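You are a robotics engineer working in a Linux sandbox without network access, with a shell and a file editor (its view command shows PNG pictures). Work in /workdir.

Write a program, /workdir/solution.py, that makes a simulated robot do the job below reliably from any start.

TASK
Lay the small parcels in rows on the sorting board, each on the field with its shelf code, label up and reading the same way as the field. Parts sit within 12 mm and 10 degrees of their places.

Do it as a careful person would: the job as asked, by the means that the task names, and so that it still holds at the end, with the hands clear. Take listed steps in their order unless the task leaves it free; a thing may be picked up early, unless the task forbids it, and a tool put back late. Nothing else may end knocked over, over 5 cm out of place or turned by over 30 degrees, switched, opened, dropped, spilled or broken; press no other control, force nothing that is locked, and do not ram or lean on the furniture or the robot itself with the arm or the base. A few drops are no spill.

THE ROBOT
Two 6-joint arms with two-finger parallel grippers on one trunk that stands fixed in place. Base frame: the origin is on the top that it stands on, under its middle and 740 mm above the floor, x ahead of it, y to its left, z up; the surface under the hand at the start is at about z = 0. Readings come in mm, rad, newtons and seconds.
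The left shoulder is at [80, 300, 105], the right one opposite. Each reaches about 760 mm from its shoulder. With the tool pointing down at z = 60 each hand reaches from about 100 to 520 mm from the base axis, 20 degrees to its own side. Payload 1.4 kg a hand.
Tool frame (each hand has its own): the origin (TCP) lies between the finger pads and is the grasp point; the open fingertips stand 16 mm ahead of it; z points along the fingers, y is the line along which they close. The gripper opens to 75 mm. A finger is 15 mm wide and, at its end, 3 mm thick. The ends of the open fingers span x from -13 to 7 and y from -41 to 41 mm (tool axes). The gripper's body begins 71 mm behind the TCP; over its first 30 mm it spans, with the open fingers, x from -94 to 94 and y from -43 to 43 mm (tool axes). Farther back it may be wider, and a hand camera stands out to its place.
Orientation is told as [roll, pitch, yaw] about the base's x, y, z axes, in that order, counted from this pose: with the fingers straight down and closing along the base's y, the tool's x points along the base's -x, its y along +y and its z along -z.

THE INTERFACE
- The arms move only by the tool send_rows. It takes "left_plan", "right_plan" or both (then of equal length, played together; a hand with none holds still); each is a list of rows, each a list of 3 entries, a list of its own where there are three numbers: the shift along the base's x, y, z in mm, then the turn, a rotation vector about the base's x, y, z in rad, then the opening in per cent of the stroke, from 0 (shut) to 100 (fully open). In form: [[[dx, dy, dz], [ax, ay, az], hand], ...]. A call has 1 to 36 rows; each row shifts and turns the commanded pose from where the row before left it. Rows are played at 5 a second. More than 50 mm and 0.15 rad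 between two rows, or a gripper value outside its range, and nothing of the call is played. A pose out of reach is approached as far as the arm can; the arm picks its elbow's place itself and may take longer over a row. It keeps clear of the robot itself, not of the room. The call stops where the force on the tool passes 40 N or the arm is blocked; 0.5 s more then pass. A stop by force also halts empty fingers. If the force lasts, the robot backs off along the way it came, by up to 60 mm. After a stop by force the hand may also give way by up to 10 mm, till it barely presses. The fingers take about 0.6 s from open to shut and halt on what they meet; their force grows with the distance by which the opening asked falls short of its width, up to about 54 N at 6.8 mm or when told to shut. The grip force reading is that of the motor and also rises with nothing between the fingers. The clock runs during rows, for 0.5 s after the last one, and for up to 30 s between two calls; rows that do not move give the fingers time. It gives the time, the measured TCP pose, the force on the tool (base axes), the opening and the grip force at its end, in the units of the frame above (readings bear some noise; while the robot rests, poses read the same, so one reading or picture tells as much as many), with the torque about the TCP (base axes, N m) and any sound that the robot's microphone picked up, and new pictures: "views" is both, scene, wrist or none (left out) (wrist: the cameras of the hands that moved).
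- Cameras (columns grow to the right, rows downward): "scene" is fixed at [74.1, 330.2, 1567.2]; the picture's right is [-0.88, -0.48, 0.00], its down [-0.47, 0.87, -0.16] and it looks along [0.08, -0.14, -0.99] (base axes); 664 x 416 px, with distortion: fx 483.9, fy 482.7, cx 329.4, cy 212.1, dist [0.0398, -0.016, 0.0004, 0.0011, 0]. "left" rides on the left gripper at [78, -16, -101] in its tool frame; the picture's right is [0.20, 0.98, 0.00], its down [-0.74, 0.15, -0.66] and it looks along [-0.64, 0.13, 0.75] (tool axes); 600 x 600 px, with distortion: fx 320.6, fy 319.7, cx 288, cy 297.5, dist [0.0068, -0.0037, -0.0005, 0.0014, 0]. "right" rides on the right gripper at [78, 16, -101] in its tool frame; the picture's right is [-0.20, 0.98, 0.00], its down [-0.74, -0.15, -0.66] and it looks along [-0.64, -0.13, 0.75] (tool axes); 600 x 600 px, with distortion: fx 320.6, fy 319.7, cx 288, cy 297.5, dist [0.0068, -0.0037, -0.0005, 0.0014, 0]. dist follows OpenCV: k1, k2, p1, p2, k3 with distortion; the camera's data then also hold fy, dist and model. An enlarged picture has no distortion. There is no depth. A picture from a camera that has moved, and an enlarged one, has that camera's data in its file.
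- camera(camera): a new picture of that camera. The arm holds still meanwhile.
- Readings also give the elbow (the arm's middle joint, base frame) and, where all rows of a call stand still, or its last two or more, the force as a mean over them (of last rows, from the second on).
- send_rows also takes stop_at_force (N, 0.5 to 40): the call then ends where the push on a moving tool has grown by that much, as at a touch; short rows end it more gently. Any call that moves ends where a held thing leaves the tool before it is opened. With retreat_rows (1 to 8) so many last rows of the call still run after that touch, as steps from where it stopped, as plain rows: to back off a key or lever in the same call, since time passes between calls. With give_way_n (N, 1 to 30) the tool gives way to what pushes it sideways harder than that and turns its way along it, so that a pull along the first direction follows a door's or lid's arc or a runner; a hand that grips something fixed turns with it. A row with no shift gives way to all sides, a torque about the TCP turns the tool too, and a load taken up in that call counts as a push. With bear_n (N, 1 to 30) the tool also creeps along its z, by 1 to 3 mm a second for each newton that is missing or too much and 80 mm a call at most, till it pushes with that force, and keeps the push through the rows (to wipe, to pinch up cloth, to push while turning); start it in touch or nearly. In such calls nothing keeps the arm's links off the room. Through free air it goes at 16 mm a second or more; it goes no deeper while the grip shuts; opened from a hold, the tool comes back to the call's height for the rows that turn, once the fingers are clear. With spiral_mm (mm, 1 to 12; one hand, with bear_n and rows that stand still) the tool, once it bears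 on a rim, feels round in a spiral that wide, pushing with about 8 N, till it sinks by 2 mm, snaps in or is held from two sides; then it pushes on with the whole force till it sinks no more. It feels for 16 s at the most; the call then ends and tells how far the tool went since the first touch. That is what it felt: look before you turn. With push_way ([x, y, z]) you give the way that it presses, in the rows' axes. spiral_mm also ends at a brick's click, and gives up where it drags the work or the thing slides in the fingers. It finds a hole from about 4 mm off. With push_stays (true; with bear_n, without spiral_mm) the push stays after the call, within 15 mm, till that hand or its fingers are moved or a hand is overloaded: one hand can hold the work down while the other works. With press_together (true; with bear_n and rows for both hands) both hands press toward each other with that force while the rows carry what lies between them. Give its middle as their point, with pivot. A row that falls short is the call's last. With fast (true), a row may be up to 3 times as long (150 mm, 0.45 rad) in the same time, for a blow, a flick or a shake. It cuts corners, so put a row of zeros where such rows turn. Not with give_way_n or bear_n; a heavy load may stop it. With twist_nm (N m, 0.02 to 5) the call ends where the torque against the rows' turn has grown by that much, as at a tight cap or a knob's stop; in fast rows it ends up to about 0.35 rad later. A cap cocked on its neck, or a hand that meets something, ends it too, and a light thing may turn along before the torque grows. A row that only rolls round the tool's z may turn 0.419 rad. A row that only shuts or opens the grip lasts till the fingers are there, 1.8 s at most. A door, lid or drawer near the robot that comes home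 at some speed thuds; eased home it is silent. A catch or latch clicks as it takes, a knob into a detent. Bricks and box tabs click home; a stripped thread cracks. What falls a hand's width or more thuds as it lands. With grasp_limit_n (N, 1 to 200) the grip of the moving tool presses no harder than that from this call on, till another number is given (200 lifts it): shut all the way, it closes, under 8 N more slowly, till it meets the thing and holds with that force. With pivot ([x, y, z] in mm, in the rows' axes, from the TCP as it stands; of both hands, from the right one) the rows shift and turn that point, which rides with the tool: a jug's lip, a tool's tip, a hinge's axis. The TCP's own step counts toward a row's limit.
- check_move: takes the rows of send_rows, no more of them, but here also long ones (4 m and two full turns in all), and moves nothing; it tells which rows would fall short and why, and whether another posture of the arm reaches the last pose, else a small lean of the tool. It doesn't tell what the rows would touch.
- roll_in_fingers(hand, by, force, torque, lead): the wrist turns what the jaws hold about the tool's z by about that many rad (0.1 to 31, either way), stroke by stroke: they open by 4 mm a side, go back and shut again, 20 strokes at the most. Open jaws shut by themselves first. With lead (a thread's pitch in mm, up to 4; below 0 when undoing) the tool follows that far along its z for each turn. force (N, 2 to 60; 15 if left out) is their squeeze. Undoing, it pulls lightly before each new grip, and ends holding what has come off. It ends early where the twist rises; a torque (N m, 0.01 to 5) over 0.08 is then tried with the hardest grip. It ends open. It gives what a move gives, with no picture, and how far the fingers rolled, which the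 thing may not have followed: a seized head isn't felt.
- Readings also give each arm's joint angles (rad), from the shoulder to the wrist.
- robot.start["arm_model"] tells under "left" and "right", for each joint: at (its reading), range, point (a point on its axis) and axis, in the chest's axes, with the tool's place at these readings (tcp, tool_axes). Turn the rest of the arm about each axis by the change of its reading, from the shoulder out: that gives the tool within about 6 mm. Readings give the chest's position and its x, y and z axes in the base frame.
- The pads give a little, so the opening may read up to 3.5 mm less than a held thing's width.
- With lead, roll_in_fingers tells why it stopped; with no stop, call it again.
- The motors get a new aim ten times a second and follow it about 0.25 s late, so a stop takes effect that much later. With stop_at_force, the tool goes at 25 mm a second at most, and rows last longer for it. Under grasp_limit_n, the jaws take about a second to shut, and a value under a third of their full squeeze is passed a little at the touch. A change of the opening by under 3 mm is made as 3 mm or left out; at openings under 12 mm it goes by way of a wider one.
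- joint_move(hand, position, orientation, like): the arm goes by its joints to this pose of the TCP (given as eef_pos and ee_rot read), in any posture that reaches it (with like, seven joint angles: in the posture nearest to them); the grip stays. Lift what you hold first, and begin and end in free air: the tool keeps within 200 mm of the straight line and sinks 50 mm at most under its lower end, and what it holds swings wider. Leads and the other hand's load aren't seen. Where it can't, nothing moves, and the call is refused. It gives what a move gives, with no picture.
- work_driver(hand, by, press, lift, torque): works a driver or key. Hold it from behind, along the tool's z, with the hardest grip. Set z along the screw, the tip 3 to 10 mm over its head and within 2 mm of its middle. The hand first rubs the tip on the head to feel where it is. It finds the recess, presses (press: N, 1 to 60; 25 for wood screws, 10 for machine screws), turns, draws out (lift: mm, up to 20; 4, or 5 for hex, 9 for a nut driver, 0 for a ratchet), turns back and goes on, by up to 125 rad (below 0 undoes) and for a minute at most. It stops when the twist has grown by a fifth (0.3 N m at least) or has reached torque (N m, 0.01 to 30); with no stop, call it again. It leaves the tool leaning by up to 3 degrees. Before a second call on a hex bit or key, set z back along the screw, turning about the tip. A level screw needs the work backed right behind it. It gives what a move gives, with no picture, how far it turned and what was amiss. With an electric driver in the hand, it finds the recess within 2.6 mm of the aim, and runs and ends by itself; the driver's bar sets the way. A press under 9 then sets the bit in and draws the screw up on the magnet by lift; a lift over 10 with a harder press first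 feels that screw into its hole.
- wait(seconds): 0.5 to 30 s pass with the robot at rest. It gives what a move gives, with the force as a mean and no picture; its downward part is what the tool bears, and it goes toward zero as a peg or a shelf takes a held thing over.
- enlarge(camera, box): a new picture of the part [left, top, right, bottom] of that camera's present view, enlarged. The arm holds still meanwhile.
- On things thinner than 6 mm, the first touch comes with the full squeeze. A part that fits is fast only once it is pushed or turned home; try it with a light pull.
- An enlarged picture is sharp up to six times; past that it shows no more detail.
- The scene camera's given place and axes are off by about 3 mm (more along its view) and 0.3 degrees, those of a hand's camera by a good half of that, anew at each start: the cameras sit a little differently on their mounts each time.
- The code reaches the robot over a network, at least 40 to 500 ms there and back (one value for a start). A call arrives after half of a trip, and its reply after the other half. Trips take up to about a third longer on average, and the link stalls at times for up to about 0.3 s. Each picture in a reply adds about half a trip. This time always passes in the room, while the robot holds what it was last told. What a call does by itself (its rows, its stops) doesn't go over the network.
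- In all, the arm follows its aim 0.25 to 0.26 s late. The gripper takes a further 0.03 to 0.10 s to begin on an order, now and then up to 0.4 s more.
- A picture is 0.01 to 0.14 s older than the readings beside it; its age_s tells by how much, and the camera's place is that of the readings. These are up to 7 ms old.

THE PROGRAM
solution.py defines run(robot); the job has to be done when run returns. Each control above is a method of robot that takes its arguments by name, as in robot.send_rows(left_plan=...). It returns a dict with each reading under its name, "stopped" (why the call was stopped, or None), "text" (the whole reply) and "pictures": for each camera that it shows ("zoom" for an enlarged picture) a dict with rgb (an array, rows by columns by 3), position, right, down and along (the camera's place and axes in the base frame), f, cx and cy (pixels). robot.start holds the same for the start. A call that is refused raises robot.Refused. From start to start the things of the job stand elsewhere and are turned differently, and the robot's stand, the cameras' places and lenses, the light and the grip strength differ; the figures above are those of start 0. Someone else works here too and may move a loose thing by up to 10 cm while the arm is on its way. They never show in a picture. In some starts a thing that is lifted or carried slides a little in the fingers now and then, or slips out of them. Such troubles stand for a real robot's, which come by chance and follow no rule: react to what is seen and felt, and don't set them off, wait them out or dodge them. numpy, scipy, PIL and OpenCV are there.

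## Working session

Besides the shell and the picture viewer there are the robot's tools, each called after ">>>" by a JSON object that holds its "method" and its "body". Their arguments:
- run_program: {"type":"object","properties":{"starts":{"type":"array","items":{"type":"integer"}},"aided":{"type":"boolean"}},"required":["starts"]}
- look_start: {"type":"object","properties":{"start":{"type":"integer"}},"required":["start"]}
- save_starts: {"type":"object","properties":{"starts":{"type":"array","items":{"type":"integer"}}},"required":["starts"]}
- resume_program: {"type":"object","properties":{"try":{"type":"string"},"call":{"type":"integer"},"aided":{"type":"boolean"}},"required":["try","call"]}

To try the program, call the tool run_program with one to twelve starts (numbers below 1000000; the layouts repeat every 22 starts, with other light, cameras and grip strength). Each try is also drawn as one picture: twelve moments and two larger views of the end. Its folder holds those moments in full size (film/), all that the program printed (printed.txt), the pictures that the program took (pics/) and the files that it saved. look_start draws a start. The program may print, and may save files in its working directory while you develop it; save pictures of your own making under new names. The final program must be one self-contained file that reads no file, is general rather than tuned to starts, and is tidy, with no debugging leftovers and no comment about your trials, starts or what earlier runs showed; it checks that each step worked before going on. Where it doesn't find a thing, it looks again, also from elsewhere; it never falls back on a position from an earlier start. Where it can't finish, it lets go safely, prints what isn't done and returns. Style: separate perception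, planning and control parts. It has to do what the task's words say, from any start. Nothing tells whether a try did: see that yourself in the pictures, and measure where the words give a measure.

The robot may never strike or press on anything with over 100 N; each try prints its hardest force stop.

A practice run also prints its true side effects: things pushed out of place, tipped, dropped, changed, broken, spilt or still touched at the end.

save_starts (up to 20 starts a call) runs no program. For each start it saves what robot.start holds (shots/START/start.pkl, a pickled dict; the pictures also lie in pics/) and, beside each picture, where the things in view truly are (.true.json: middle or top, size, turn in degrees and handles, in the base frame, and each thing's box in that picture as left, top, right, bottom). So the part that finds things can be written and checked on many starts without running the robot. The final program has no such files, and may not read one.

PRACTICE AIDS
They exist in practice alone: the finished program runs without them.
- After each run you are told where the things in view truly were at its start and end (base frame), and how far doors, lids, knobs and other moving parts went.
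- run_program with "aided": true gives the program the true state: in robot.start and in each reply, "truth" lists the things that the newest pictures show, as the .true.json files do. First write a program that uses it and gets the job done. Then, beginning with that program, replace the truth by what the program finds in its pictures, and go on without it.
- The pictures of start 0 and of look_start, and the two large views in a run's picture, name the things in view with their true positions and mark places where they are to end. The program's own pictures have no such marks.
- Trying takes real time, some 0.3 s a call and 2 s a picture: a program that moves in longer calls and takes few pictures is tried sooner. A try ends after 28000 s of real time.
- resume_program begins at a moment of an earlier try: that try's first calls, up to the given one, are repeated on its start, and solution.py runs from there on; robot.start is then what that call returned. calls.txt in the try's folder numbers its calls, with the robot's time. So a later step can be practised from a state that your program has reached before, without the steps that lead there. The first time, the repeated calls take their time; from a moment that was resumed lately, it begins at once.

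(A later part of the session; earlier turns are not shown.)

```bash
cd /workdir && cat src/70_job.py
```

```text
# ======================================================================================
# The job
# ======================================================================================

LAST_STRETCH, MOST_SLIDE = 40.0, 24.0
MOST_STEPS, MOST_SETBACKS, MOST_SWEEPS = 90, 25, 2


class Job:
    def __init__(self, robot):
        self.link = Link(robot)
        self.arms = {side: Arm(self.link, side) for side in SIDES}
        self.scene = self.planner = None
        self.working = None     # The arm that moved last.
        self.target = None      # The pose that its tool was to go to.
        self.current = None     # The parcel that was dealt with last.
        self.held = None        # Its box in the tool's frame and the tool's pose as it was taken, while it is held.
        self.surveyed, self.sweeps = False, 0

    @property
    def sides(self):
        """The arms, first the one that is at work."""
        return sorted(SIDES, key=lambda side: side != self.working)

    @property
    def holding(self):
        return self.held is not None and self.arms[self.working].width > self.held[0].size[0] - 10

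    # ---- Moving about

    def rise(self, arm, escapes=4):
        """Lifts an empty hand above the parcels; where the straight way is barred, by way of a step aside."""
        poses = self.planner.climb(arm.side, arm.tool, None)[1:] if self.planner else []
        try:
            if poses:
                arm.go(poses, 21.0)
        except Setback:
            if not escapes:
                raise
            arm.feel_to([step_aside(arm.tool)])
            self.rise(arm, escapes - 1)

    def park(self, sides, posture=PARKS[0]):
        plans = {}
        for arm in (self.arms[side] for side in sides):
            joints = mirrored(arm.side, posture)
            if np.abs(arm.joints - joints).max() > 0.15:
                self.rise(arm)
                arm.opening = STROKE
                plans[arm.side] = arm.swing_rows(joints)
        if plans and (stopped := self.link.send(plans)):
            raise Setback(f"parking was stopped ({stopped})")

    def travel(self, side, goal, load=None):
        """Takes an arm to above a tool pose and gives its camera's view from there."""
        arm = self.arms[side]
        self.park([OTHER[side]])
        self.working, self.target = side, goal
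        if not arm.calibration.samples:
            self.take_bearings(arm)
        arm.go(self.planner.route(side, arm.tool, goal, load))
        return self.look(arm, load)

    def take_bearings(self, arm):
        """Finds out over the board by how much an arm's readings are off."""
        for tool in self.planner.bearing_poses(arm.side):
            arm.go(self.planner.route(arm.side, arm.tool, tool))
            self.look(arm)
            if arm.calibration.samples:
                return
        raise Setback(f"the {arm.side} camera doesn't find the board")

    def view(self, arm):
        return View.from_hand(self.link.picture(arm.side), arm.read, arm.tool, arm.width)

    def look(self, arm, load=None):
        """The hand camera's view, located on the ground where that is possible."""
        tool, view = arm.tool, self.view(arm)
        hidden = self.scene.others(None) + self.scene.fixtures + ([Box(tool @ load.pose, load.size)] if load else [])
        correction = self.scene.ground.locate(view, view.without(hidden, 5), 28 if arm.calibration.samples else 50)
        if correction is not None:
            arm.calibration.learn(arm.read, correction @ tool)
            view.pose = correction @ view.pose
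        return view

    def lower(self, arm, pose, load=None):
        """Brings the tool straight down to a pose that is clear of the parcels."""
        above = self.planner.climb(arm.side, pose, load)[:0:-1]
        arm.go([step for step in above if step[2, 3] < arm.tool[2, 3] + 5] + [pose], 21.0, 14.0)

    # ---- Finding things

    def survey(self):
        """Looks over the whole table; where parcels are missing, also with the arms elsewhere and from the hands."""
        for posture in PARKS:
            self.park(SIDES, posture)
            hidden = TRUNK + [box for arm in self.arms.values() for box in arm_boxes(arm.side, arm.joints)]
            area = WORK_AREA if self.scene is None else WORK_AREA[self.scene.ground.table.distance(WORK_AREA) < 70]
            view = self.link.overhead(area, hidden)
            if self.scene is None and (board := find_board(view)) is not None:
                self.scene = Scene(board)
                self.planner = Planner(self.scene, {side: arm.calibration for side, arm in self.arms.items()})
            if self.scene is not None:
                self.scene.survey(view)
                if self.scene.missing <= 0:
                    break
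        if self.scene is None:
            raise Setback("the board's fields can't be made out")
        self.surveyed = True

    def sweep(self):
        """Has the hand cameras go over the table till no parcel is missing."""
        self.surveyed, self.sweeps = False, self.sweeps + 1
        for spot in self.planner.search_spots():
            side, tool = self.planner.viewpoint(Parcel(Box(spot, np.full(3, USUAL_HEIGHT))), self.sides, False)
            if side is not None and self.scene.missing > 0:
                self.scene.search(self.travel(side, tool), spot)

    def confirm(self, view, parcel):
        """The parcel that a close view shows at this one's place. A view from higher up tells a new one's height."""
        arm, found = self.arms[self.working], self.scene.examine(view, parcel)
        if found is not None and found.eye is not None:
            arm.go([self.planner.reachable(arm.side, shift(z=1.5 * LEAST_BASELINE) @ arm.tool)])
            found = self.scene.examine(self.look(arm), found)
        if found is None:
            raise Setback("a parcel isn't where it was expected")
        self.scene.assign()
        self.current = found
        return found

    def inspect(self, parcel, sideways):
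        """Has a hand camera look at a parcel's top, or at one of its long sides."""
        side, tool = self.planner.viewpoint(parcel, self.sides, sideways)
        if side is None:
            raise Setback("a parcel can't be looked at")
        self.arms[side].opening = STROKE
        view = self.travel(side, tool)
        if self.confirm(view, parcel).label is None and sideways:
            self.scene.find_face(view, parcel)

    # ---- Moving parcels

    def approach(self, parcel, aim, move):
        """Hovers over the grasp until a close look confirms the move. Gives that move, or None if it is off."""
        for _ in range(3):
            arm, tool, before = self.arms[move.side], parcel.box.pose @ move.grasp, aim_for(parcel)
            arm.opening = STROKE
            found = self.confirm(self.travel(move.side, tool), parcel)
            if found is not parcel or aim_for(parcel) != before or (aim == "place" and self.scene.is_placed(parcel)):
                return None
            move = self.planner.move_for(parcel, aim, 2, move.side)
            if move is None:
                break
            distance, angle = gap(tool, parcel.box.pose @ move.grasp)
            if move.side == arm.side and distance < 45 and angle < 0.45:
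                return move
        parcel.failures += 1
        return None

    def keep_in_sight(self, arm, parcel, leeway):
        """Follows a parcel's label from close by, so that the fingers are aimed by the same view."""
        pose = parcel.box.pose
        if parcel.label is not None:
            seen = self.scene.follow(self.view(arm), parcel, True)
            distance, angle = gap(pose, parcel.box.pose)
            if seen is False or distance > leeway or angle > 0.35:
                raise Setback("a parcel has moved from under the hand")

    def pick(self, parcel, move):
        """Takes hold of a parcel."""
        arm, box = self.arms[move.side], parcel.box

        def over_grasp():
            return self.planner.reachable(move.side, box.pose @ shift(z=LAST_STRETCH) @ move.grasp)

        arm.opening, self.target = self.planner.opening_for(parcel, move), box.pose @ move.grasp
        self.lower(arm, over_grasp())
        self.keep_in_sight(arm, parcel, 25)
        if np.linalg.norm(arm.feel_to([over_grasp()] + [box.pose @ shift(z=z) @ move.grasp for z in (20, 0)])) > 8:
            raise Setback("the fingers can't get down beside a parcel")
        self.keep_in_sight(arm, parcel, 12)
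        arm.grip(0.0)
        if abs(arm.width - box.size[0]) > 10:
            raise Setback("the fingers didn't close on the parcel")
        pose = inverse(arm.tool) @ box.pose
        across = np.sign(pose[1, 0]) * np.array([0.0, 1.0, 0.0])
        pose = moved(pose, np.r_[0.0, -pose[1, 3], 0.0, np.cross(pose[:3, 0], across)])
        box.size[0], parcel.eye, parcel.sized = arm.width + 0.5, None, True
        self.scene.lose(parcel)
        self.held = Box(pose, box.size), arm.tool

    def set_down(self, parcel, goal):
        """Carries the held parcel to a pose and opens the fingers there. One that has slid in them touches down early."""
        arm, (load, _) = self.arms[self.working], self.held

        def grounding(tool):
            return shift(z=Box(goal, load.size).corners()[:, 2].min() - Box(tool @ load.pose, load.size).corners()[:, 2].min())

        view = self.travel(arm.side, goal @ inverse(load.pose), load)
        if not self.holding:
            raise Setback("a parcel has slipped from the fingers")
        if parcel.label is not None:
            parcel.box.pose = arm.tool @ load.pose
            fit = parcel.find_label(view, view.usable, IN_HAND)
            if fit.agreement > 0.68:
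                load.pose = inverse(arm.tool) @ fit.pose
        tool = self.planner.reachable(arm.side, goal @ inverse(load.pose))
        tool = shift(z=-0.5) @ grounding(tool) @ tool
        self.lower(arm, self.planner.reachable(arm.side, shift(z=LAST_STRETCH) @ tool), load)
        miss = arm.feel_to([tool])
        if np.hypot(*miss[:2]) > 10 or miss[2] > MOST_SLIDE * -tool[2, 2] or not self.holding:
            raise Setback("a parcel can't be set down")
        parcel.box.pose, self.held = grounding(arm.tool) @ arm.tool @ load.pose, None
        arm.grip(load.size[0] + 2 * PLACE_PLAY)
        self.scene.regain(parcel)

    def carry_out(self, parcel, move):
        """Moves a parcel and checks how it has come to lie."""
        arm = self.arms[move.side]
        self.pick(parcel, move)
        self.set_down(parcel, move.goal)
        if move.purpose == "tip":
            parcel.box = landed(parcel.box, self.scene.board)
            arm.go([retreat_from(move.goal) @ arm.tool], 8.0)
            self.rise(arm)
            self.inspect(parcel, False)
        else:
            self.rise(arm)
            self.confirm(self.look(arm), parcel)

    def let_go(self):
        """Leaves the hands empty. A parcel that is still held goes back, or else down where it is."""
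        if self.holding:
            arm, (load, taken_at) = self.arms[self.working], self.held
            try:
                self.set_down(self.current, taken_at @ load.pose)
            except Setback:
                if self.holding:
                    height = Box(arm.tool @ load.pose, load.size).corners()[:, 2].min()
                    arm.feel_to([shift(z=BOARD_TOP - height) @ arm.tool])
        self.held = None
        for arm in self.arms.values():
            if arm.opening == 0.0:
                arm.grip(max(arm.width, 10) + 2 * PLACE_PLAY)

    # ---- The whole

    def step(self):
        """Does the next thing that is to be done; False if there is none."""
        scene, planner = self.scene, self.planner
        pending = [parcel for parcel in scene.parcels if not scene.is_placed(parcel) and parcel.failures < MOST_FAILURES
                   and (parcel.label is None or parcel.code is not None)]
        if perched := [parcel for parcel in pending if parcel.perched]:
            self.current, self.surveyed = perched[0], False
            self.inspect(perched[0], False)
            return True
        blank = any(parcel.label is None for parcel in pending)
        begun = [parcel for parcel in pending if parcel is self.current and (parcel.label is None or not blank)]
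        choice = planner.next_move(begun, self.working) or planner.next_move(pending, self.working)
        if choice is None and (unseen := [parcel for parcel in pending if parcel.eye is not None or parcel.suspected]):
            self.current, self.surveyed = unseen[0], False
            unseen[0].failures += 1
            self.inspect(unseen[0], False)
            return True
        choice = choice or planner.clearing_move(pending, self.working)
        if choice is None:
            return False
        parcel, aim, move = choice
        self.current, self.surveyed = parcel, False
        if aim == "tip" and not parcel.faced:
            self.inspect(parcel, True)
        elif (move := self.approach(parcel, aim, move)) is not None:
            self.carry_out(parcel, move)
            if aim == "clear":
                self.current.failures += 1
                self.current = None
        return True

    def work(self):
        """Goes on till a look over the whole table shows nothing more that can be done."""
        setbacks, unsure = 0, True
        for _ in range(MOST_STEPS):
            try:
                if unsure:
                    self.let_go()
                    self.current = None
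                    self.survey()
                    unsure = False
                elif self.scene.missing > 0 and self.sweeps == 0:
                    self.sweep()
                elif self.step():
                    continue
                elif not self.surveyed:
                    unsure = True
                elif self.scene.drop_suspects() > 0 and self.sweeps < MOST_SWEEPS:
                    self.sweep()
                else:
                    return
            except (Setback, np.linalg.LinAlgError, cv2.error) as setback:
                print(f"Looking again: {setback}.")
                setbacks, unsure = setbacks + 1, True
                if self.current is not None:
                    self.current.failures += 1
                    self.planner.failed[self.working].append(self.target)
                if setbacks >= (MOST_SETBACKS if self.scene else 3):
                    return

    def finish(self):
        """Clears the hands and tells how things stand."""
        try:
            self.let_go()
            self.park(SIDES)
        except Setback as setback:
            print(f"The arms aren't parked: {setback}.")
        if self.scene is None:
            print("Nothing is done: the board wasn't found.")
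            return
        done = {parcel.code for parcel in self.scene.parcels if self.scene.is_placed(parcel, 11.0, 0.16)}
        undone = [code for code in self.scene.board.fields if code not in done]
        print(f"Not done: {', '.join(undone)}." if undone else "Every parcel lies on its field.")


def run(robot):
    job = Job(robot)
    job.work()
    job.finish()
```

```bash
cd /workdir && cat src/40_scene.py src/35_outlines.py
```

```text
# ======================================================================================
# Perception: the scene
# ======================================================================================

USUAL_HEIGHT, TALLEST = 42.0, 56.0
LEAST_BASELINE = 60.0
# How far a label may be from where it is expected: across, along, up, and about these three axes.
FROM_AFAR = (8, 8, 0.05, 0.001, 0.001, 0.1)
FROM_NEAR = (8, 8, 10, 0.1, 0.1, 0.1)
IN_HAND = (2.5, 10, 8, 0.2, 0.06, 0.05)
LABEL_SCALES = (4, 2.5, 1.5)
PRINT_SHARE, LEAST_READING = 0.04, 20.0


def rim_points(size):
    """Points round a box at half its height and at its foot, in its frame."""
    across, along = np.linspace(-0.5, 0.5, 3), np.linspace(-0.5, 0.5, 6)
    return np.array(list(itertools.product(across, along, (-0.5, -0.95)))) * size


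def spacing(box, other):
    """How far apart two boxes are when seen from above."""
    a, b = (Box(level(*box.pose[:2, 3], 50, yaw_of(box.pose)), np.r_[box.size[:2], 100]) for box in (box, other))
    return min(p.distance(apply(q.pose, rim_points(q.size) * (1, 1, 0.5))).min() for p, q in ((a, b), (b, a)))


@dataclass(eq=False)
class Parcel:
    """A parcel. The frame of its box is that of the label, if one shows on top."""
    box: Box
    label: Pattern = None
    readings: list = field(default_factory=list)
    eye: np.ndarray = None      # Where the label was seen from, for as long as its height is a guess.
    sized: bool = False         # The label's size and the parcel's height have been measured.
    perched: bool = False       # It may lie on something or lean on it.
    printed: bool = False       # There is print on top, though no label was made out.
    faced: bool = False         # It is known that a label which doesn't show on top isn't toward -x either.
    suspected: bool = False     # Only an outline seen from afar speaks for it.
    checked: bool = False       # The label's extent has been measured from straight above.
    code: str = None
    failures: int = 0

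    @property
    def bulk(self):
        """The room that it may take up."""
        ceiling = 2 * TALLEST if self.perched else TALLEST if self.eye is not None else 0.0
        extra = max(ceiling - self.box.size[2], 0.0)
        return Box(self.box.pose @ shift(z=extra), self.box.size + (0, 0, extra))

    @property
    def label_size(self):
        return np.array(self.label.shade.shape[::-1]) * self.label.pitch - 4

    def slid(self, pose, rise):
        """The pose, moved up along the line on which the label was seen."""
        sight = self.eye - pose[:3, 3]
        return shift(*sight * rise / sight[2]) @ pose

    def read(self, view, usable, codes):
        """Adds a reading of the label if all of it shows."""
        rgb, seen = view.sample(Sheet.covering(self.box.pose, *(self.label_size - 2), READ_PITCH).points(), usable=usable)
        if seen.all():
            self.readings.append(read_label(rgb, codes))

    def find_label(self, view, usable, spread):
        """The best fit of the label near where it is expected."""
        starts = [self.box.pose]
        if self.perched and self.eye is not None and spread is FROM_NEAR:
            tilts = [np.eye(4)] + [turn(axis, angle) for axis in "xy" for angle in (-0.45, 0.45)]
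            starts += [self.slid(self.box.pose, rise) @ tilt for rise in (18, 42) for tilt in tilts]
        elif spread is IN_HAND:
            starts += [shift(z=-slide) @ self.box.pose for slide in (10, 20)]
        fit = self.label.fit(view, usable, self.box.pose, spread, LABEL_SCALES)
        for start in starts:
            if fit.agreement < 0.8:
                other = self.label.fit(view, usable, self.label.search(view, usable, start, 30), spread, LABEL_SCALES)
                fit = max(fit, other, key=lambda option: option.agreement ** 2 * option.area)
        return fit

    def check_label(self, view):
        """Measures the label anew in a view from above, since shade or a slanting view may have cut it short."""
        for pose, size in find_labels(view, Sheet.covering(self.box.pose, 110, 190, 0.75)):
            across, along, _ = apply(inverse(self.box.pose), pose[:3, 3])
            if abs(across) < 5 and abs(along) < 20:
                self.box.pose, self.box.size[1] = self.box.pose @ shift(across, along), size[1] / LABEL_SHARE
                self.label, self.checked = label_pattern(view, self.box.pose, size), True

    def triangulate(self, pose, eye):
        """Corrects the label's scale, and the pose found with it, by the two lines of sight."""
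        apart = (self.box.pose[:3, 3] - self.eye) - (pose[:3, 3] - eye)
        scale = float(np.clip((eye - self.eye) @ apart / (apart @ apart), 0.8, 1.25))
        self.label = replace(self.label, pitch=self.label.pitch * scale)
        self.box.size[:2] *= scale
        return shift(*(scale - 1) * (pose[:3, 3] - eye)) @ pose


class Scene:
    """What is known of the board and the parcels, in the frame in which the scene camera sees them."""

    def __init__(self, board):
        self.board, self.ground, self.overview = board, None, None
        self.parcels, self.lost, self.refuted = [], [], []
        self.fixtures = TRUNK + FOOTINGS + [board.rail]

    @property
    def missing(self):
        """How many more fields there are than parcels, suspected ones included."""
        return len(self.board.fields) - len(self.parcels)

    def doubts(self, pose):
        """How often a close look has shown nothing at this place."""
        return sum(gap(pose, other)[0] < 12 for other in self.refuted)

    def drop_suspects(self):
        """Keeps only the parcels that are certain, and gives how many are then missing."""
        self.parcels = [parcel for parcel in self.parcels if not parcel.suspected]
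        return self.missing

    def others(self, parcel):
        return [other.box for other in self.parcels if other is not parcel]

    def lose(self, parcel):
        """Takes a parcel off the table's list, but remembers its label."""
        self.parcels.remove(parcel)
        if parcel.sized and parcel.label is not None:
            self.lost.append(parcel)

    def regain(self, parcel):
        self.lost = [other for other in self.lost if other is not parcel]
        self.parcels.append(parcel)

    def touches(self, parcel):
        return min(spacing(parcel.box, other) for other in self.others(parcel) + [self.board.rail]) < 2

    def visible(self, view, parcel):
        """The view's usable mask, less what may stand before a parcel."""
        distance = np.linalg.norm(parcel.box.pose[:2, 3] - view.eye[:2])
        top = parcel.box.corners()[:, 2].max()
        return view.without([box for box in self.others(parcel) + self.fixtures if box.pose[2, 3] > top - 3
                             and np.linalg.norm(box.pose[:2, 3] - view.eye[:2]) < distance and spacing(box, parcel.box) > 0], 0)

    def follow(self, view, parcel, near):
        """Finds a labelled parcel again. Gives True, False if it has gone, or None if the view can't tell."""
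        fit = parcel.find_label(view, self.visible(view, parcel), FROM_NEAR if near else FROM_AFAR)
        share = fit.area / parcel.label.area
        if share < 0.5 or fit.agreement < 0.68:
            return False if share > 0.8 and (fit.agreement < 0.5 or not near) else None
        pose = fit.pose
        if parcel.eye is not None:
            measured = near and (parcel.sized or np.linalg.norm(view.eye - parcel.eye) > LEAST_BASELINE)
            pose = parcel.triangulate(pose, view.eye) if measured and not parcel.sized else pose
            parcel.eye = None if measured else view.eye.copy()
        flat = tilt_of(pose) < 0.07
        parcel.box.pose = level(*pose[:3, 3], yaw_of(pose)) if flat else pose
        if near and parcel.eye is None:
            if not parcel.sized or (flat and not self.touches(parcel)):
                parcel.box.size[2] = np.clip(pose[2, 3] - self.board.floor_at(pose), 20, TALLEST + 4)
            parcel.sized, parcel.perched = True, False
        return True

    def recognise(self, view, pose, size, scores):
        """The lost parcel whose label this is, put where it shows, or None."""
        for parcel in self.lost:
            alike = np.abs(size / parcel.label_size - 1).min() < 0.06
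            if alike and scores.get(parcel.code, 0) > max(scores.values()) - 3:
                parcel.eye = view.eye.copy()
                parcel.box.pose = parcel.slid(pose, self.board.floor_at(pose) + parcel.box.size[2] - pose[2, 3])
                return parcel
        return None

    def is_known(self, view, pose):
        """Whether the line of sight to a label meets the top of a parcel whose label is known."""
        pixel = view.project(pose[:3, 3])
        return any(np.all(np.abs(apply(inverse(box.pose), view.on_plane(pixel, box.pose[2, 3]))[:2]) < box.size[:2] / 2)
                   for box in (parcel.box for parcel in self.parcels if parcel.label is not None))

    def adopt_labels(self, view, sheet, hints=()):
        """Makes parcels of the new labels that show on the sheet; they replace parcels without one at their place."""
        for pose, size in find_labels(view, sheet, hints):
            sight = view.eye - pose[:3, 3]
            if np.hypot(*sight[:2]) > 1.2 * sight[2] or self.is_known(view, pose) or self.doubts(pose) > 1:
                continue
            pose, scores = label_scores(view, pose, size, list(self.board.fields))
            if max(scores.values()) < LEAST_READING:
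                continue
            under = [parcel for parcel in self.parcels if parcel.label is None and parcel.box.distance(pose[:3, 3]) < 12]
            if (found := self.recognise(view, pose, size, scores)) is None:
                box = Box(pose, np.r_[size / LABEL_SHARE, pose[2, 3] - self.board.floor_at(pose)])
                sized = any(parcel.sized and abs(parcel.box.pose[2, 3] - pose[2, 3]) < 1 for parcel in under)
                found = Parcel(box, label_pattern(view, pose, size), [scores], None if sized else view.eye.copy(), sized,
                               checked=view is self.overview)
            self.parcels = [parcel for parcel in self.parcels if parcel not in under]
            self.regain(found)

    def outline(self, view, boxes, margin):
        """A view's evidence for things other than these boxes."""
        return Outline.of(view, view.without(self.fixtures, 4) & view.without(boxes, margin), self.ground)

    def survey(self, view):
        """Takes in a view of the whole table from above."""
        self.overview = view
        blanks = [parcel for parcel in self.parcels if parcel.label is None and view.share(parcel.box.pose, parcel.box.size[:2]) > 0.7]
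        gone = [parcel for parcel in self.parcels if parcel.label is not None and self.follow(view, parcel, False) is False]
        for parcel in blanks + gone:
            self.lose(parcel)
        stayed = list(self.parcels)
        for parcel in stayed:
            if parcel.label is not None and parcel.eye is None and not parcel.checked and tilt_of(parcel.box.pose) < 0.01:
                parcel.check_label(view)
        self.adopt_labels(view, replace(SURVEY_SHEET, pose=shift(z=USUAL_HEIGHT) @ SURVEY_SHEET.pose))
        new = [parcel for parcel in self.parcels if parcel not in stayed]
        for parcel in gone:
            covers = [other for other in self.parcels if other.sized and spacing(parcel.box, other.box) < 0]
            if covers and parcel not in new and self.missing > 0:
                self.regain(parcel)
        if self.ground is None:
            self.ground = Ground(view, self.board, self.others(None) + TRUNK + FOOTINGS)
        if self.missing > 0:
            for box in self.outline(view, [parcel.bulk for parcel in self.parcels], 5).boxes(self.ground):
                before = [parcel.failures for parcel in blanks if gap(parcel.box.pose, box.pose)[0] < 30]
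                if self.doubts(box.pose) < 2:
                    self.parcels.append(Parcel(box, suspected=True, failures=max(before + [self.doubts(box.pose)])))
        for parcel in new:
            parcel.perched = self.touches(parcel)
        self.assign()

    def search(self, view, spot):
        """Takes in a hand camera's view of the table round a spot."""
        self.adopt_labels(view, Sheet.covering(spot, 300, 300, 0.75))
        boxes = self.outline(view, [parcel.bulk for parcel in self.parcels], 8).boxes(self.ground)
        self.parcels += [Parcel(box, suspected=True) for box in boxes if gap(box.pose, spot)[0] < 120 and not self.doubts(box.pose)]
        self.assign()

    def examine(self, view, parcel):
        """Looks closely for a parcel. Gives the parcel that is there now, if any."""
        if parcel.label is not None:
            seen = self.follow(view, parcel, True)
            if seen and len(parcel.readings) < 3:
                parcel.read(view, self.visible(view, parcel), list(self.board.fields))
        elif found := self.uncover(view, parcel):
            return found
        else:
            seen = self.trace(view, parcel)
            if seen and parcel.printed and (found := self.uncover(view, parcel, [(parcel.box.pose, LABEL_SHARE * parcel.box.size[:2])])):
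                return found
        if seen is False:
            self.refuted.append(parcel.box.pose)
            self.lose(parcel)
        return parcel if seen else None

    def uncover(self, view, parcel, hints=()):
        """The parcel that takes this one's place because a label shows on its top, or None."""
        known = list(self.parcels)
        self.adopt_labels(view, Sheet.covering(parcel.box.pose, 200, 220, 0.75), hints)
        new = [other for other in self.parcels if other not in known and parcel not in self.parcels]
        return min(new, key=lambda other: gap(other.box.pose, parcel.box.pose)[0], default=None)

    def trace(self, view, parcel):
        """Fits a parcel to its outline. Gives True, False if it isn't there, or None if the view can't tell."""
        outline = self.outline(view, self.others(parcel), 3)
        box = outline.fit(parcel.box, (2, 3, 1.5), self.ground)
        support, shown = outline.support(box)
        if shown < 0.3 or support < 0.35 * shown:
            return False if shown > 0.5 and support < 0.15 * shown else None
        share = print_share(view, self.visible(view, parcel), box.pose, 0.55 * box.size[:2])
        parcel.box, parcel.suspected, parcel.printed = box, False, share is not None and share > PRINT_SHARE
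        return True

    def find_face(self, view, parcel):
        """Tells from the long side of a parcel that shows which way its label faces, and turns its frame that way."""
        box = parcel.box
        if apply(inverse(box.pose), view.eye)[0] < 0:
            box.pose = box.pose @ turn("z", np.pi)
        face = box.pose @ shift(x=box.size[0] / 2, z=-box.size[2] / 2) @ turn("y", np.pi / 2)
        before = [other for other in self.others(parcel) + self.fixtures if apply(inverse(face), other.corners())[:, 2].max() > 10]
        share = print_share(view, view.without(before, 0), face, (0.6 * box.size[2], 0.7 * box.size[1]))
        parcel.faced = True
        if share is not None and share < PRINT_SHARE:
            box.pose = box.pose @ turn("z", np.pi)

    def assign(self):
        """Gives each label the code that makes all of them read best together. Once all are found, suspects go."""
        codes = list(self.board.fields)
        labelled = [parcel for parcel in self.parcels if parcel.label is not None]
        scores = [[sum(reading[code] for reading in parcel.readings) for code in codes] for parcel in labelled]
        for parcel in labelled:
            parcel.code = None
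        if labelled:
            for row, column in zip(*linear_sum_assignment(scores, maximize=True)):
                labelled[row].code = codes[column]
        if sum(not parcel.suspected for parcel in self.parcels) >= len(codes):
            self.drop_suspects()

    def place_of(self, parcel):
        return self.board.fields[parcel.code] @ shift(z=parcel.box.size[2])

    def is_placed(self, parcel, distance=7.0, angle=0.1):
        if parcel.code is None or parcel.eye is not None:
            return False
        step = difference(parcel.box.pose, self.place_of(parcel))
        return np.linalg.norm(step[:2]) < distance and np.linalg.norm(step[3:]) < angle and abs(step[2]) < 9


# ======================================================================================
# Perception: outlines of parcels that show no label
# ======================================================================================

EDGE_RADIUS = 4.0


@dataclass(eq=False)
class Outline:
    """A view's evidence for things: +1 where something covers the ground, -1 where it is bare."""
    view: View
    evidence: np.ndarray

    @classmethod
    def of(cls, view, usable, ground, scale=0.5):
        matrix = np.diag([scale, scale, 1.0]) @ view.matrix
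        matrix[:2, 2] += (scale - 1) / 2
        rgb = cv2.resize(view.rgb, None, fx=scale, fy=scale, interpolation=cv2.INTER_AREA)
        usable = cv2.resize(usable, rgb.shape[1::-1], interpolation=cv2.INTER_NEAREST)
        small = View(rgb, view.pose, matrix, usable)
        pixels = np.stack(np.meshgrid(np.arange(rgb.shape[1]), np.arange(rgb.shape[0])), -1)
        on_board = MAP_SHEET.sample(ground.height, small.on_plane(pixels, BOARD_TOP)) > BOARD_TOP / 2
        points = small.on_plane(pixels, BOARD_TOP * on_board[..., None])
        known = (MAP_SHEET.sample(ground.known.astype(np.float32), points) > 0.99) & (usable > 0)
        if known.sum() < 500:
            return cls(small, np.zeros(known.shape, np.float32))
        expected, colour = MAP_SHEET.sample(ground.colour, points), log_colour(blur(rgb, 0.7))
        source = np.dstack([hue(expected), np.ones(known.shape)])
        bare, inputs, outputs = known, source[known][::7], hue(colour)[known][::7]
        mixing = np.vstack([np.eye(2), np.median(outputs - inputs[:, :2], 0)])
        for width in (0.2, 0.1, 0.07, 0.07):
            trust = 1 / (1 + (np.linalg.norm(outputs - inputs @ mixing, axis=1) / width) ** 4)
            weighted = inputs * trust[:, None]
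            anchor = 0.002 * trust.sum() * np.diag([1.0, 1.0, 0.0])
            mixing = np.linalg.solve(weighted.T @ inputs + anchor, weighted.T @ outputs + anchor[:, :2])
        tint = (source @ mixing).astype(np.float32)
        green = np.maximum(tint[..., 0] - np.percentile(tint[..., 0][known], 3), 0)
        off_green = cls._beyond(hue(colour)[..., 0], tint[..., 0]) / (0.07 + 0.35 * green)
        off_hue = np.hypot(off_green, cls._beyond(hue(colour)[..., 1], tint[..., 1]) / (0.1 + 0.15 * green))
        bare = known & (off_hue < 0.7)
        light = expected.mean(-1) + masked_blur(colour.mean(-1) - expected.mean(-1), bare, 25)
        off_light = cls._beyond(colour.mean(-1), light.astype(np.float32))
        strange = np.maximum(off_hue, np.where(off_light > 0, off_light / 0.22, -off_light / np.where(on_board, 0.3, 1.2)))
        sure = np.where(on_board, 0.6, np.clip(green / 0.25, 0.2, 1.0))
        evidence = np.clip(2 * (strange - 1), -1, 1)
        evidence[cls._unlike(colour.mean(-1), expected.mean(-1), known & on_board) & (evidence < 0.7)] = 0.7
        return cls(small, (np.where(evidence < 0, evidence * sure, evidence) * known).astype(np.float32))

    @staticmethod
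    def _beyond(value, expected):
        return value - np.clip(value, cv2.erode(expected, disc(1)), cv2.dilate(expected, disc(1)))

    @staticmethod
    def _unlike(seen, expected, area):
        """Finds things as pale as the board: by edges that it hasn't, by its print missing, and by what lies between these."""
        seen, expected = (masked_blur(image, area, 1.2) - masked_blur(image, area, 3.0) for image in (seen, expected))
        marks = blur((seen - expected) ** 2 - 0.75 * (seen ** 2 + expected ** 2), 1.7) > 0.008 ** 2
        return morph(morph(marks & morph(area, cv2.MORPH_ERODE, 3), cv2.MORPH_CLOSE, 12), cv2.MORPH_ERODE, 4) & area

    def less(self, boxes, margin=2.0):
        return Outline(self.view, self.evidence * self.view.without(boxes, margin))

    def contour(self, box):
        """The outline in the picture of a box with rounded edges, or None if it isn't ahead."""
        corners = box.corners(-EDGE_RADIUS)
        depth = apply(inverse(self.view.pose), corners)[:, 2]
        if depth.min() < 25:
            return None
        angles = np.arange(8) * np.pi / 4
        ring = np.stack([np.cos(angles), np.sin(angles)], 1) * EDGE_RADIUS * self.view.matrix[0, 0]
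        pixels = (self.view.project(corners)[:, None] + ring / depth[:, None, None]).reshape(-1, 2)
        return cv2.convexHull(pixels.astype(np.float32))[:, 0]

    def scorer(self, near):
        """A function that sums the evidence, in square mm at the distance of a point, within a box's outline."""
        sums = np.cumsum(blur(self.evidence, 0.8), 1)
        steps = ((np.arange(24) + 0.5) / 24).astype(np.float32)[None, :, None]
        pitch = apply(inverse(self.view.pose), near)[2] / self.view.matrix[0, 0]

        def score(box):
            contour = self.contour(box)
            if contour is None:
                return 0.0
            sides = np.roll(contour, -1, 0) - contour
            where = contour[:, None] + steps * sides[:, None]
            along = cv2.remap(sums, where[..., 0] - 0.5, where[..., 1], cv2.INTER_LINEAR, borderMode=cv2.BORDER_REPLICATE)
            return float(along.mean(1) @ sides[:, 1] * pitch ** 2)

        return score

    def fit(self, guess, spread, ground):
        """The box resting near the guess that fits best, its size known to the spread."""
        score, floor = self.scorer(guess.pose[:3, 3]), ground.board.floor_at(guess.pose)

        def box_of(values):
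            size = np.maximum(values[3:], 20.0)
            return Box(level(values[0], values[1], floor + size[2], values[2] / 60), size)

        def cost(values):
            return 20 * np.sum(((values[3:] - guess.size) / spread) ** 2) - score(box_of(values))

        best = np.r_[guess.pose[:2, 3], 60 * yaw_of(guess.pose), guess.size]
        for step in (8.0, 3.0):
            simplex = best + np.vstack([np.zeros(6), step * np.eye(6)])
            best = minimize(cost, best, method="Nelder-Mead",
                            options=dict(initial_simplex=simplex, xatol=0.2, fatol=1.0, maxfev=500)).x
        return box_of(best)

    def support(self, box):
        """The mean evidence within a box's outline, and the share of it for which there is any."""
        whole, known, evidence = (Outline(self.view, image.astype(np.float32)).scorer(box.pose[:3, 3])(box)
                                  for image in (np.ones_like(self.evidence), self.evidence != 0, self.evidence))
        return evidence / max(whole, 1.0), known / max(whole, 1.0)

    def boxes(self, ground):
        """Boxes for the parcel-sized things that the evidence shows on the table, the clearest first."""
        boxes, rest = [], self
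        pitch = self.view.eye[2] / self.view.matrix[0, 0]
        for _ in range(14):
            heat = blur(rest.evidence, 16 / pitch)
            if heat.max() < 0.2:
                break
            peak = np.unravel_index(heat.argmax(), heat.shape)[::-1]
            middle = self.view.on_plane(peak, 35.0)
            guesses = [Box(level(*middle[:2], 50, yaw) @ shift(y=along), np.array([42.0, 98.0, 50.0]))
                       for yaw in np.arange(12) * np.pi / 12 for along in (-24, -12, 0, 12, 24)]
            box = rest.fit(max(guesses, key=rest.scorer(middle)), (12, 20, 4), ground)
            if box.size[0] > box.size[1]:
                box = Box(box.pose @ turn("z", np.pi / 2), box.size[[1, 0, 2]])
            if rest.support(box)[0] > 0.25 and 26 < box.size[0] < 70 and 40 < box.size[1] < 135 and box.pose[0, 3] > 0:
                boxes.append(box)
                rest = rest.less([box], 4.0)
            blank = np.ones(heat.shape, np.uint8)
            cv2.circle(blank, tuple(map(int, peak)), int(25 / pitch), 0, -1)
            rest = Outline(rest.view, rest.evidence * blank)
        return boxes
```

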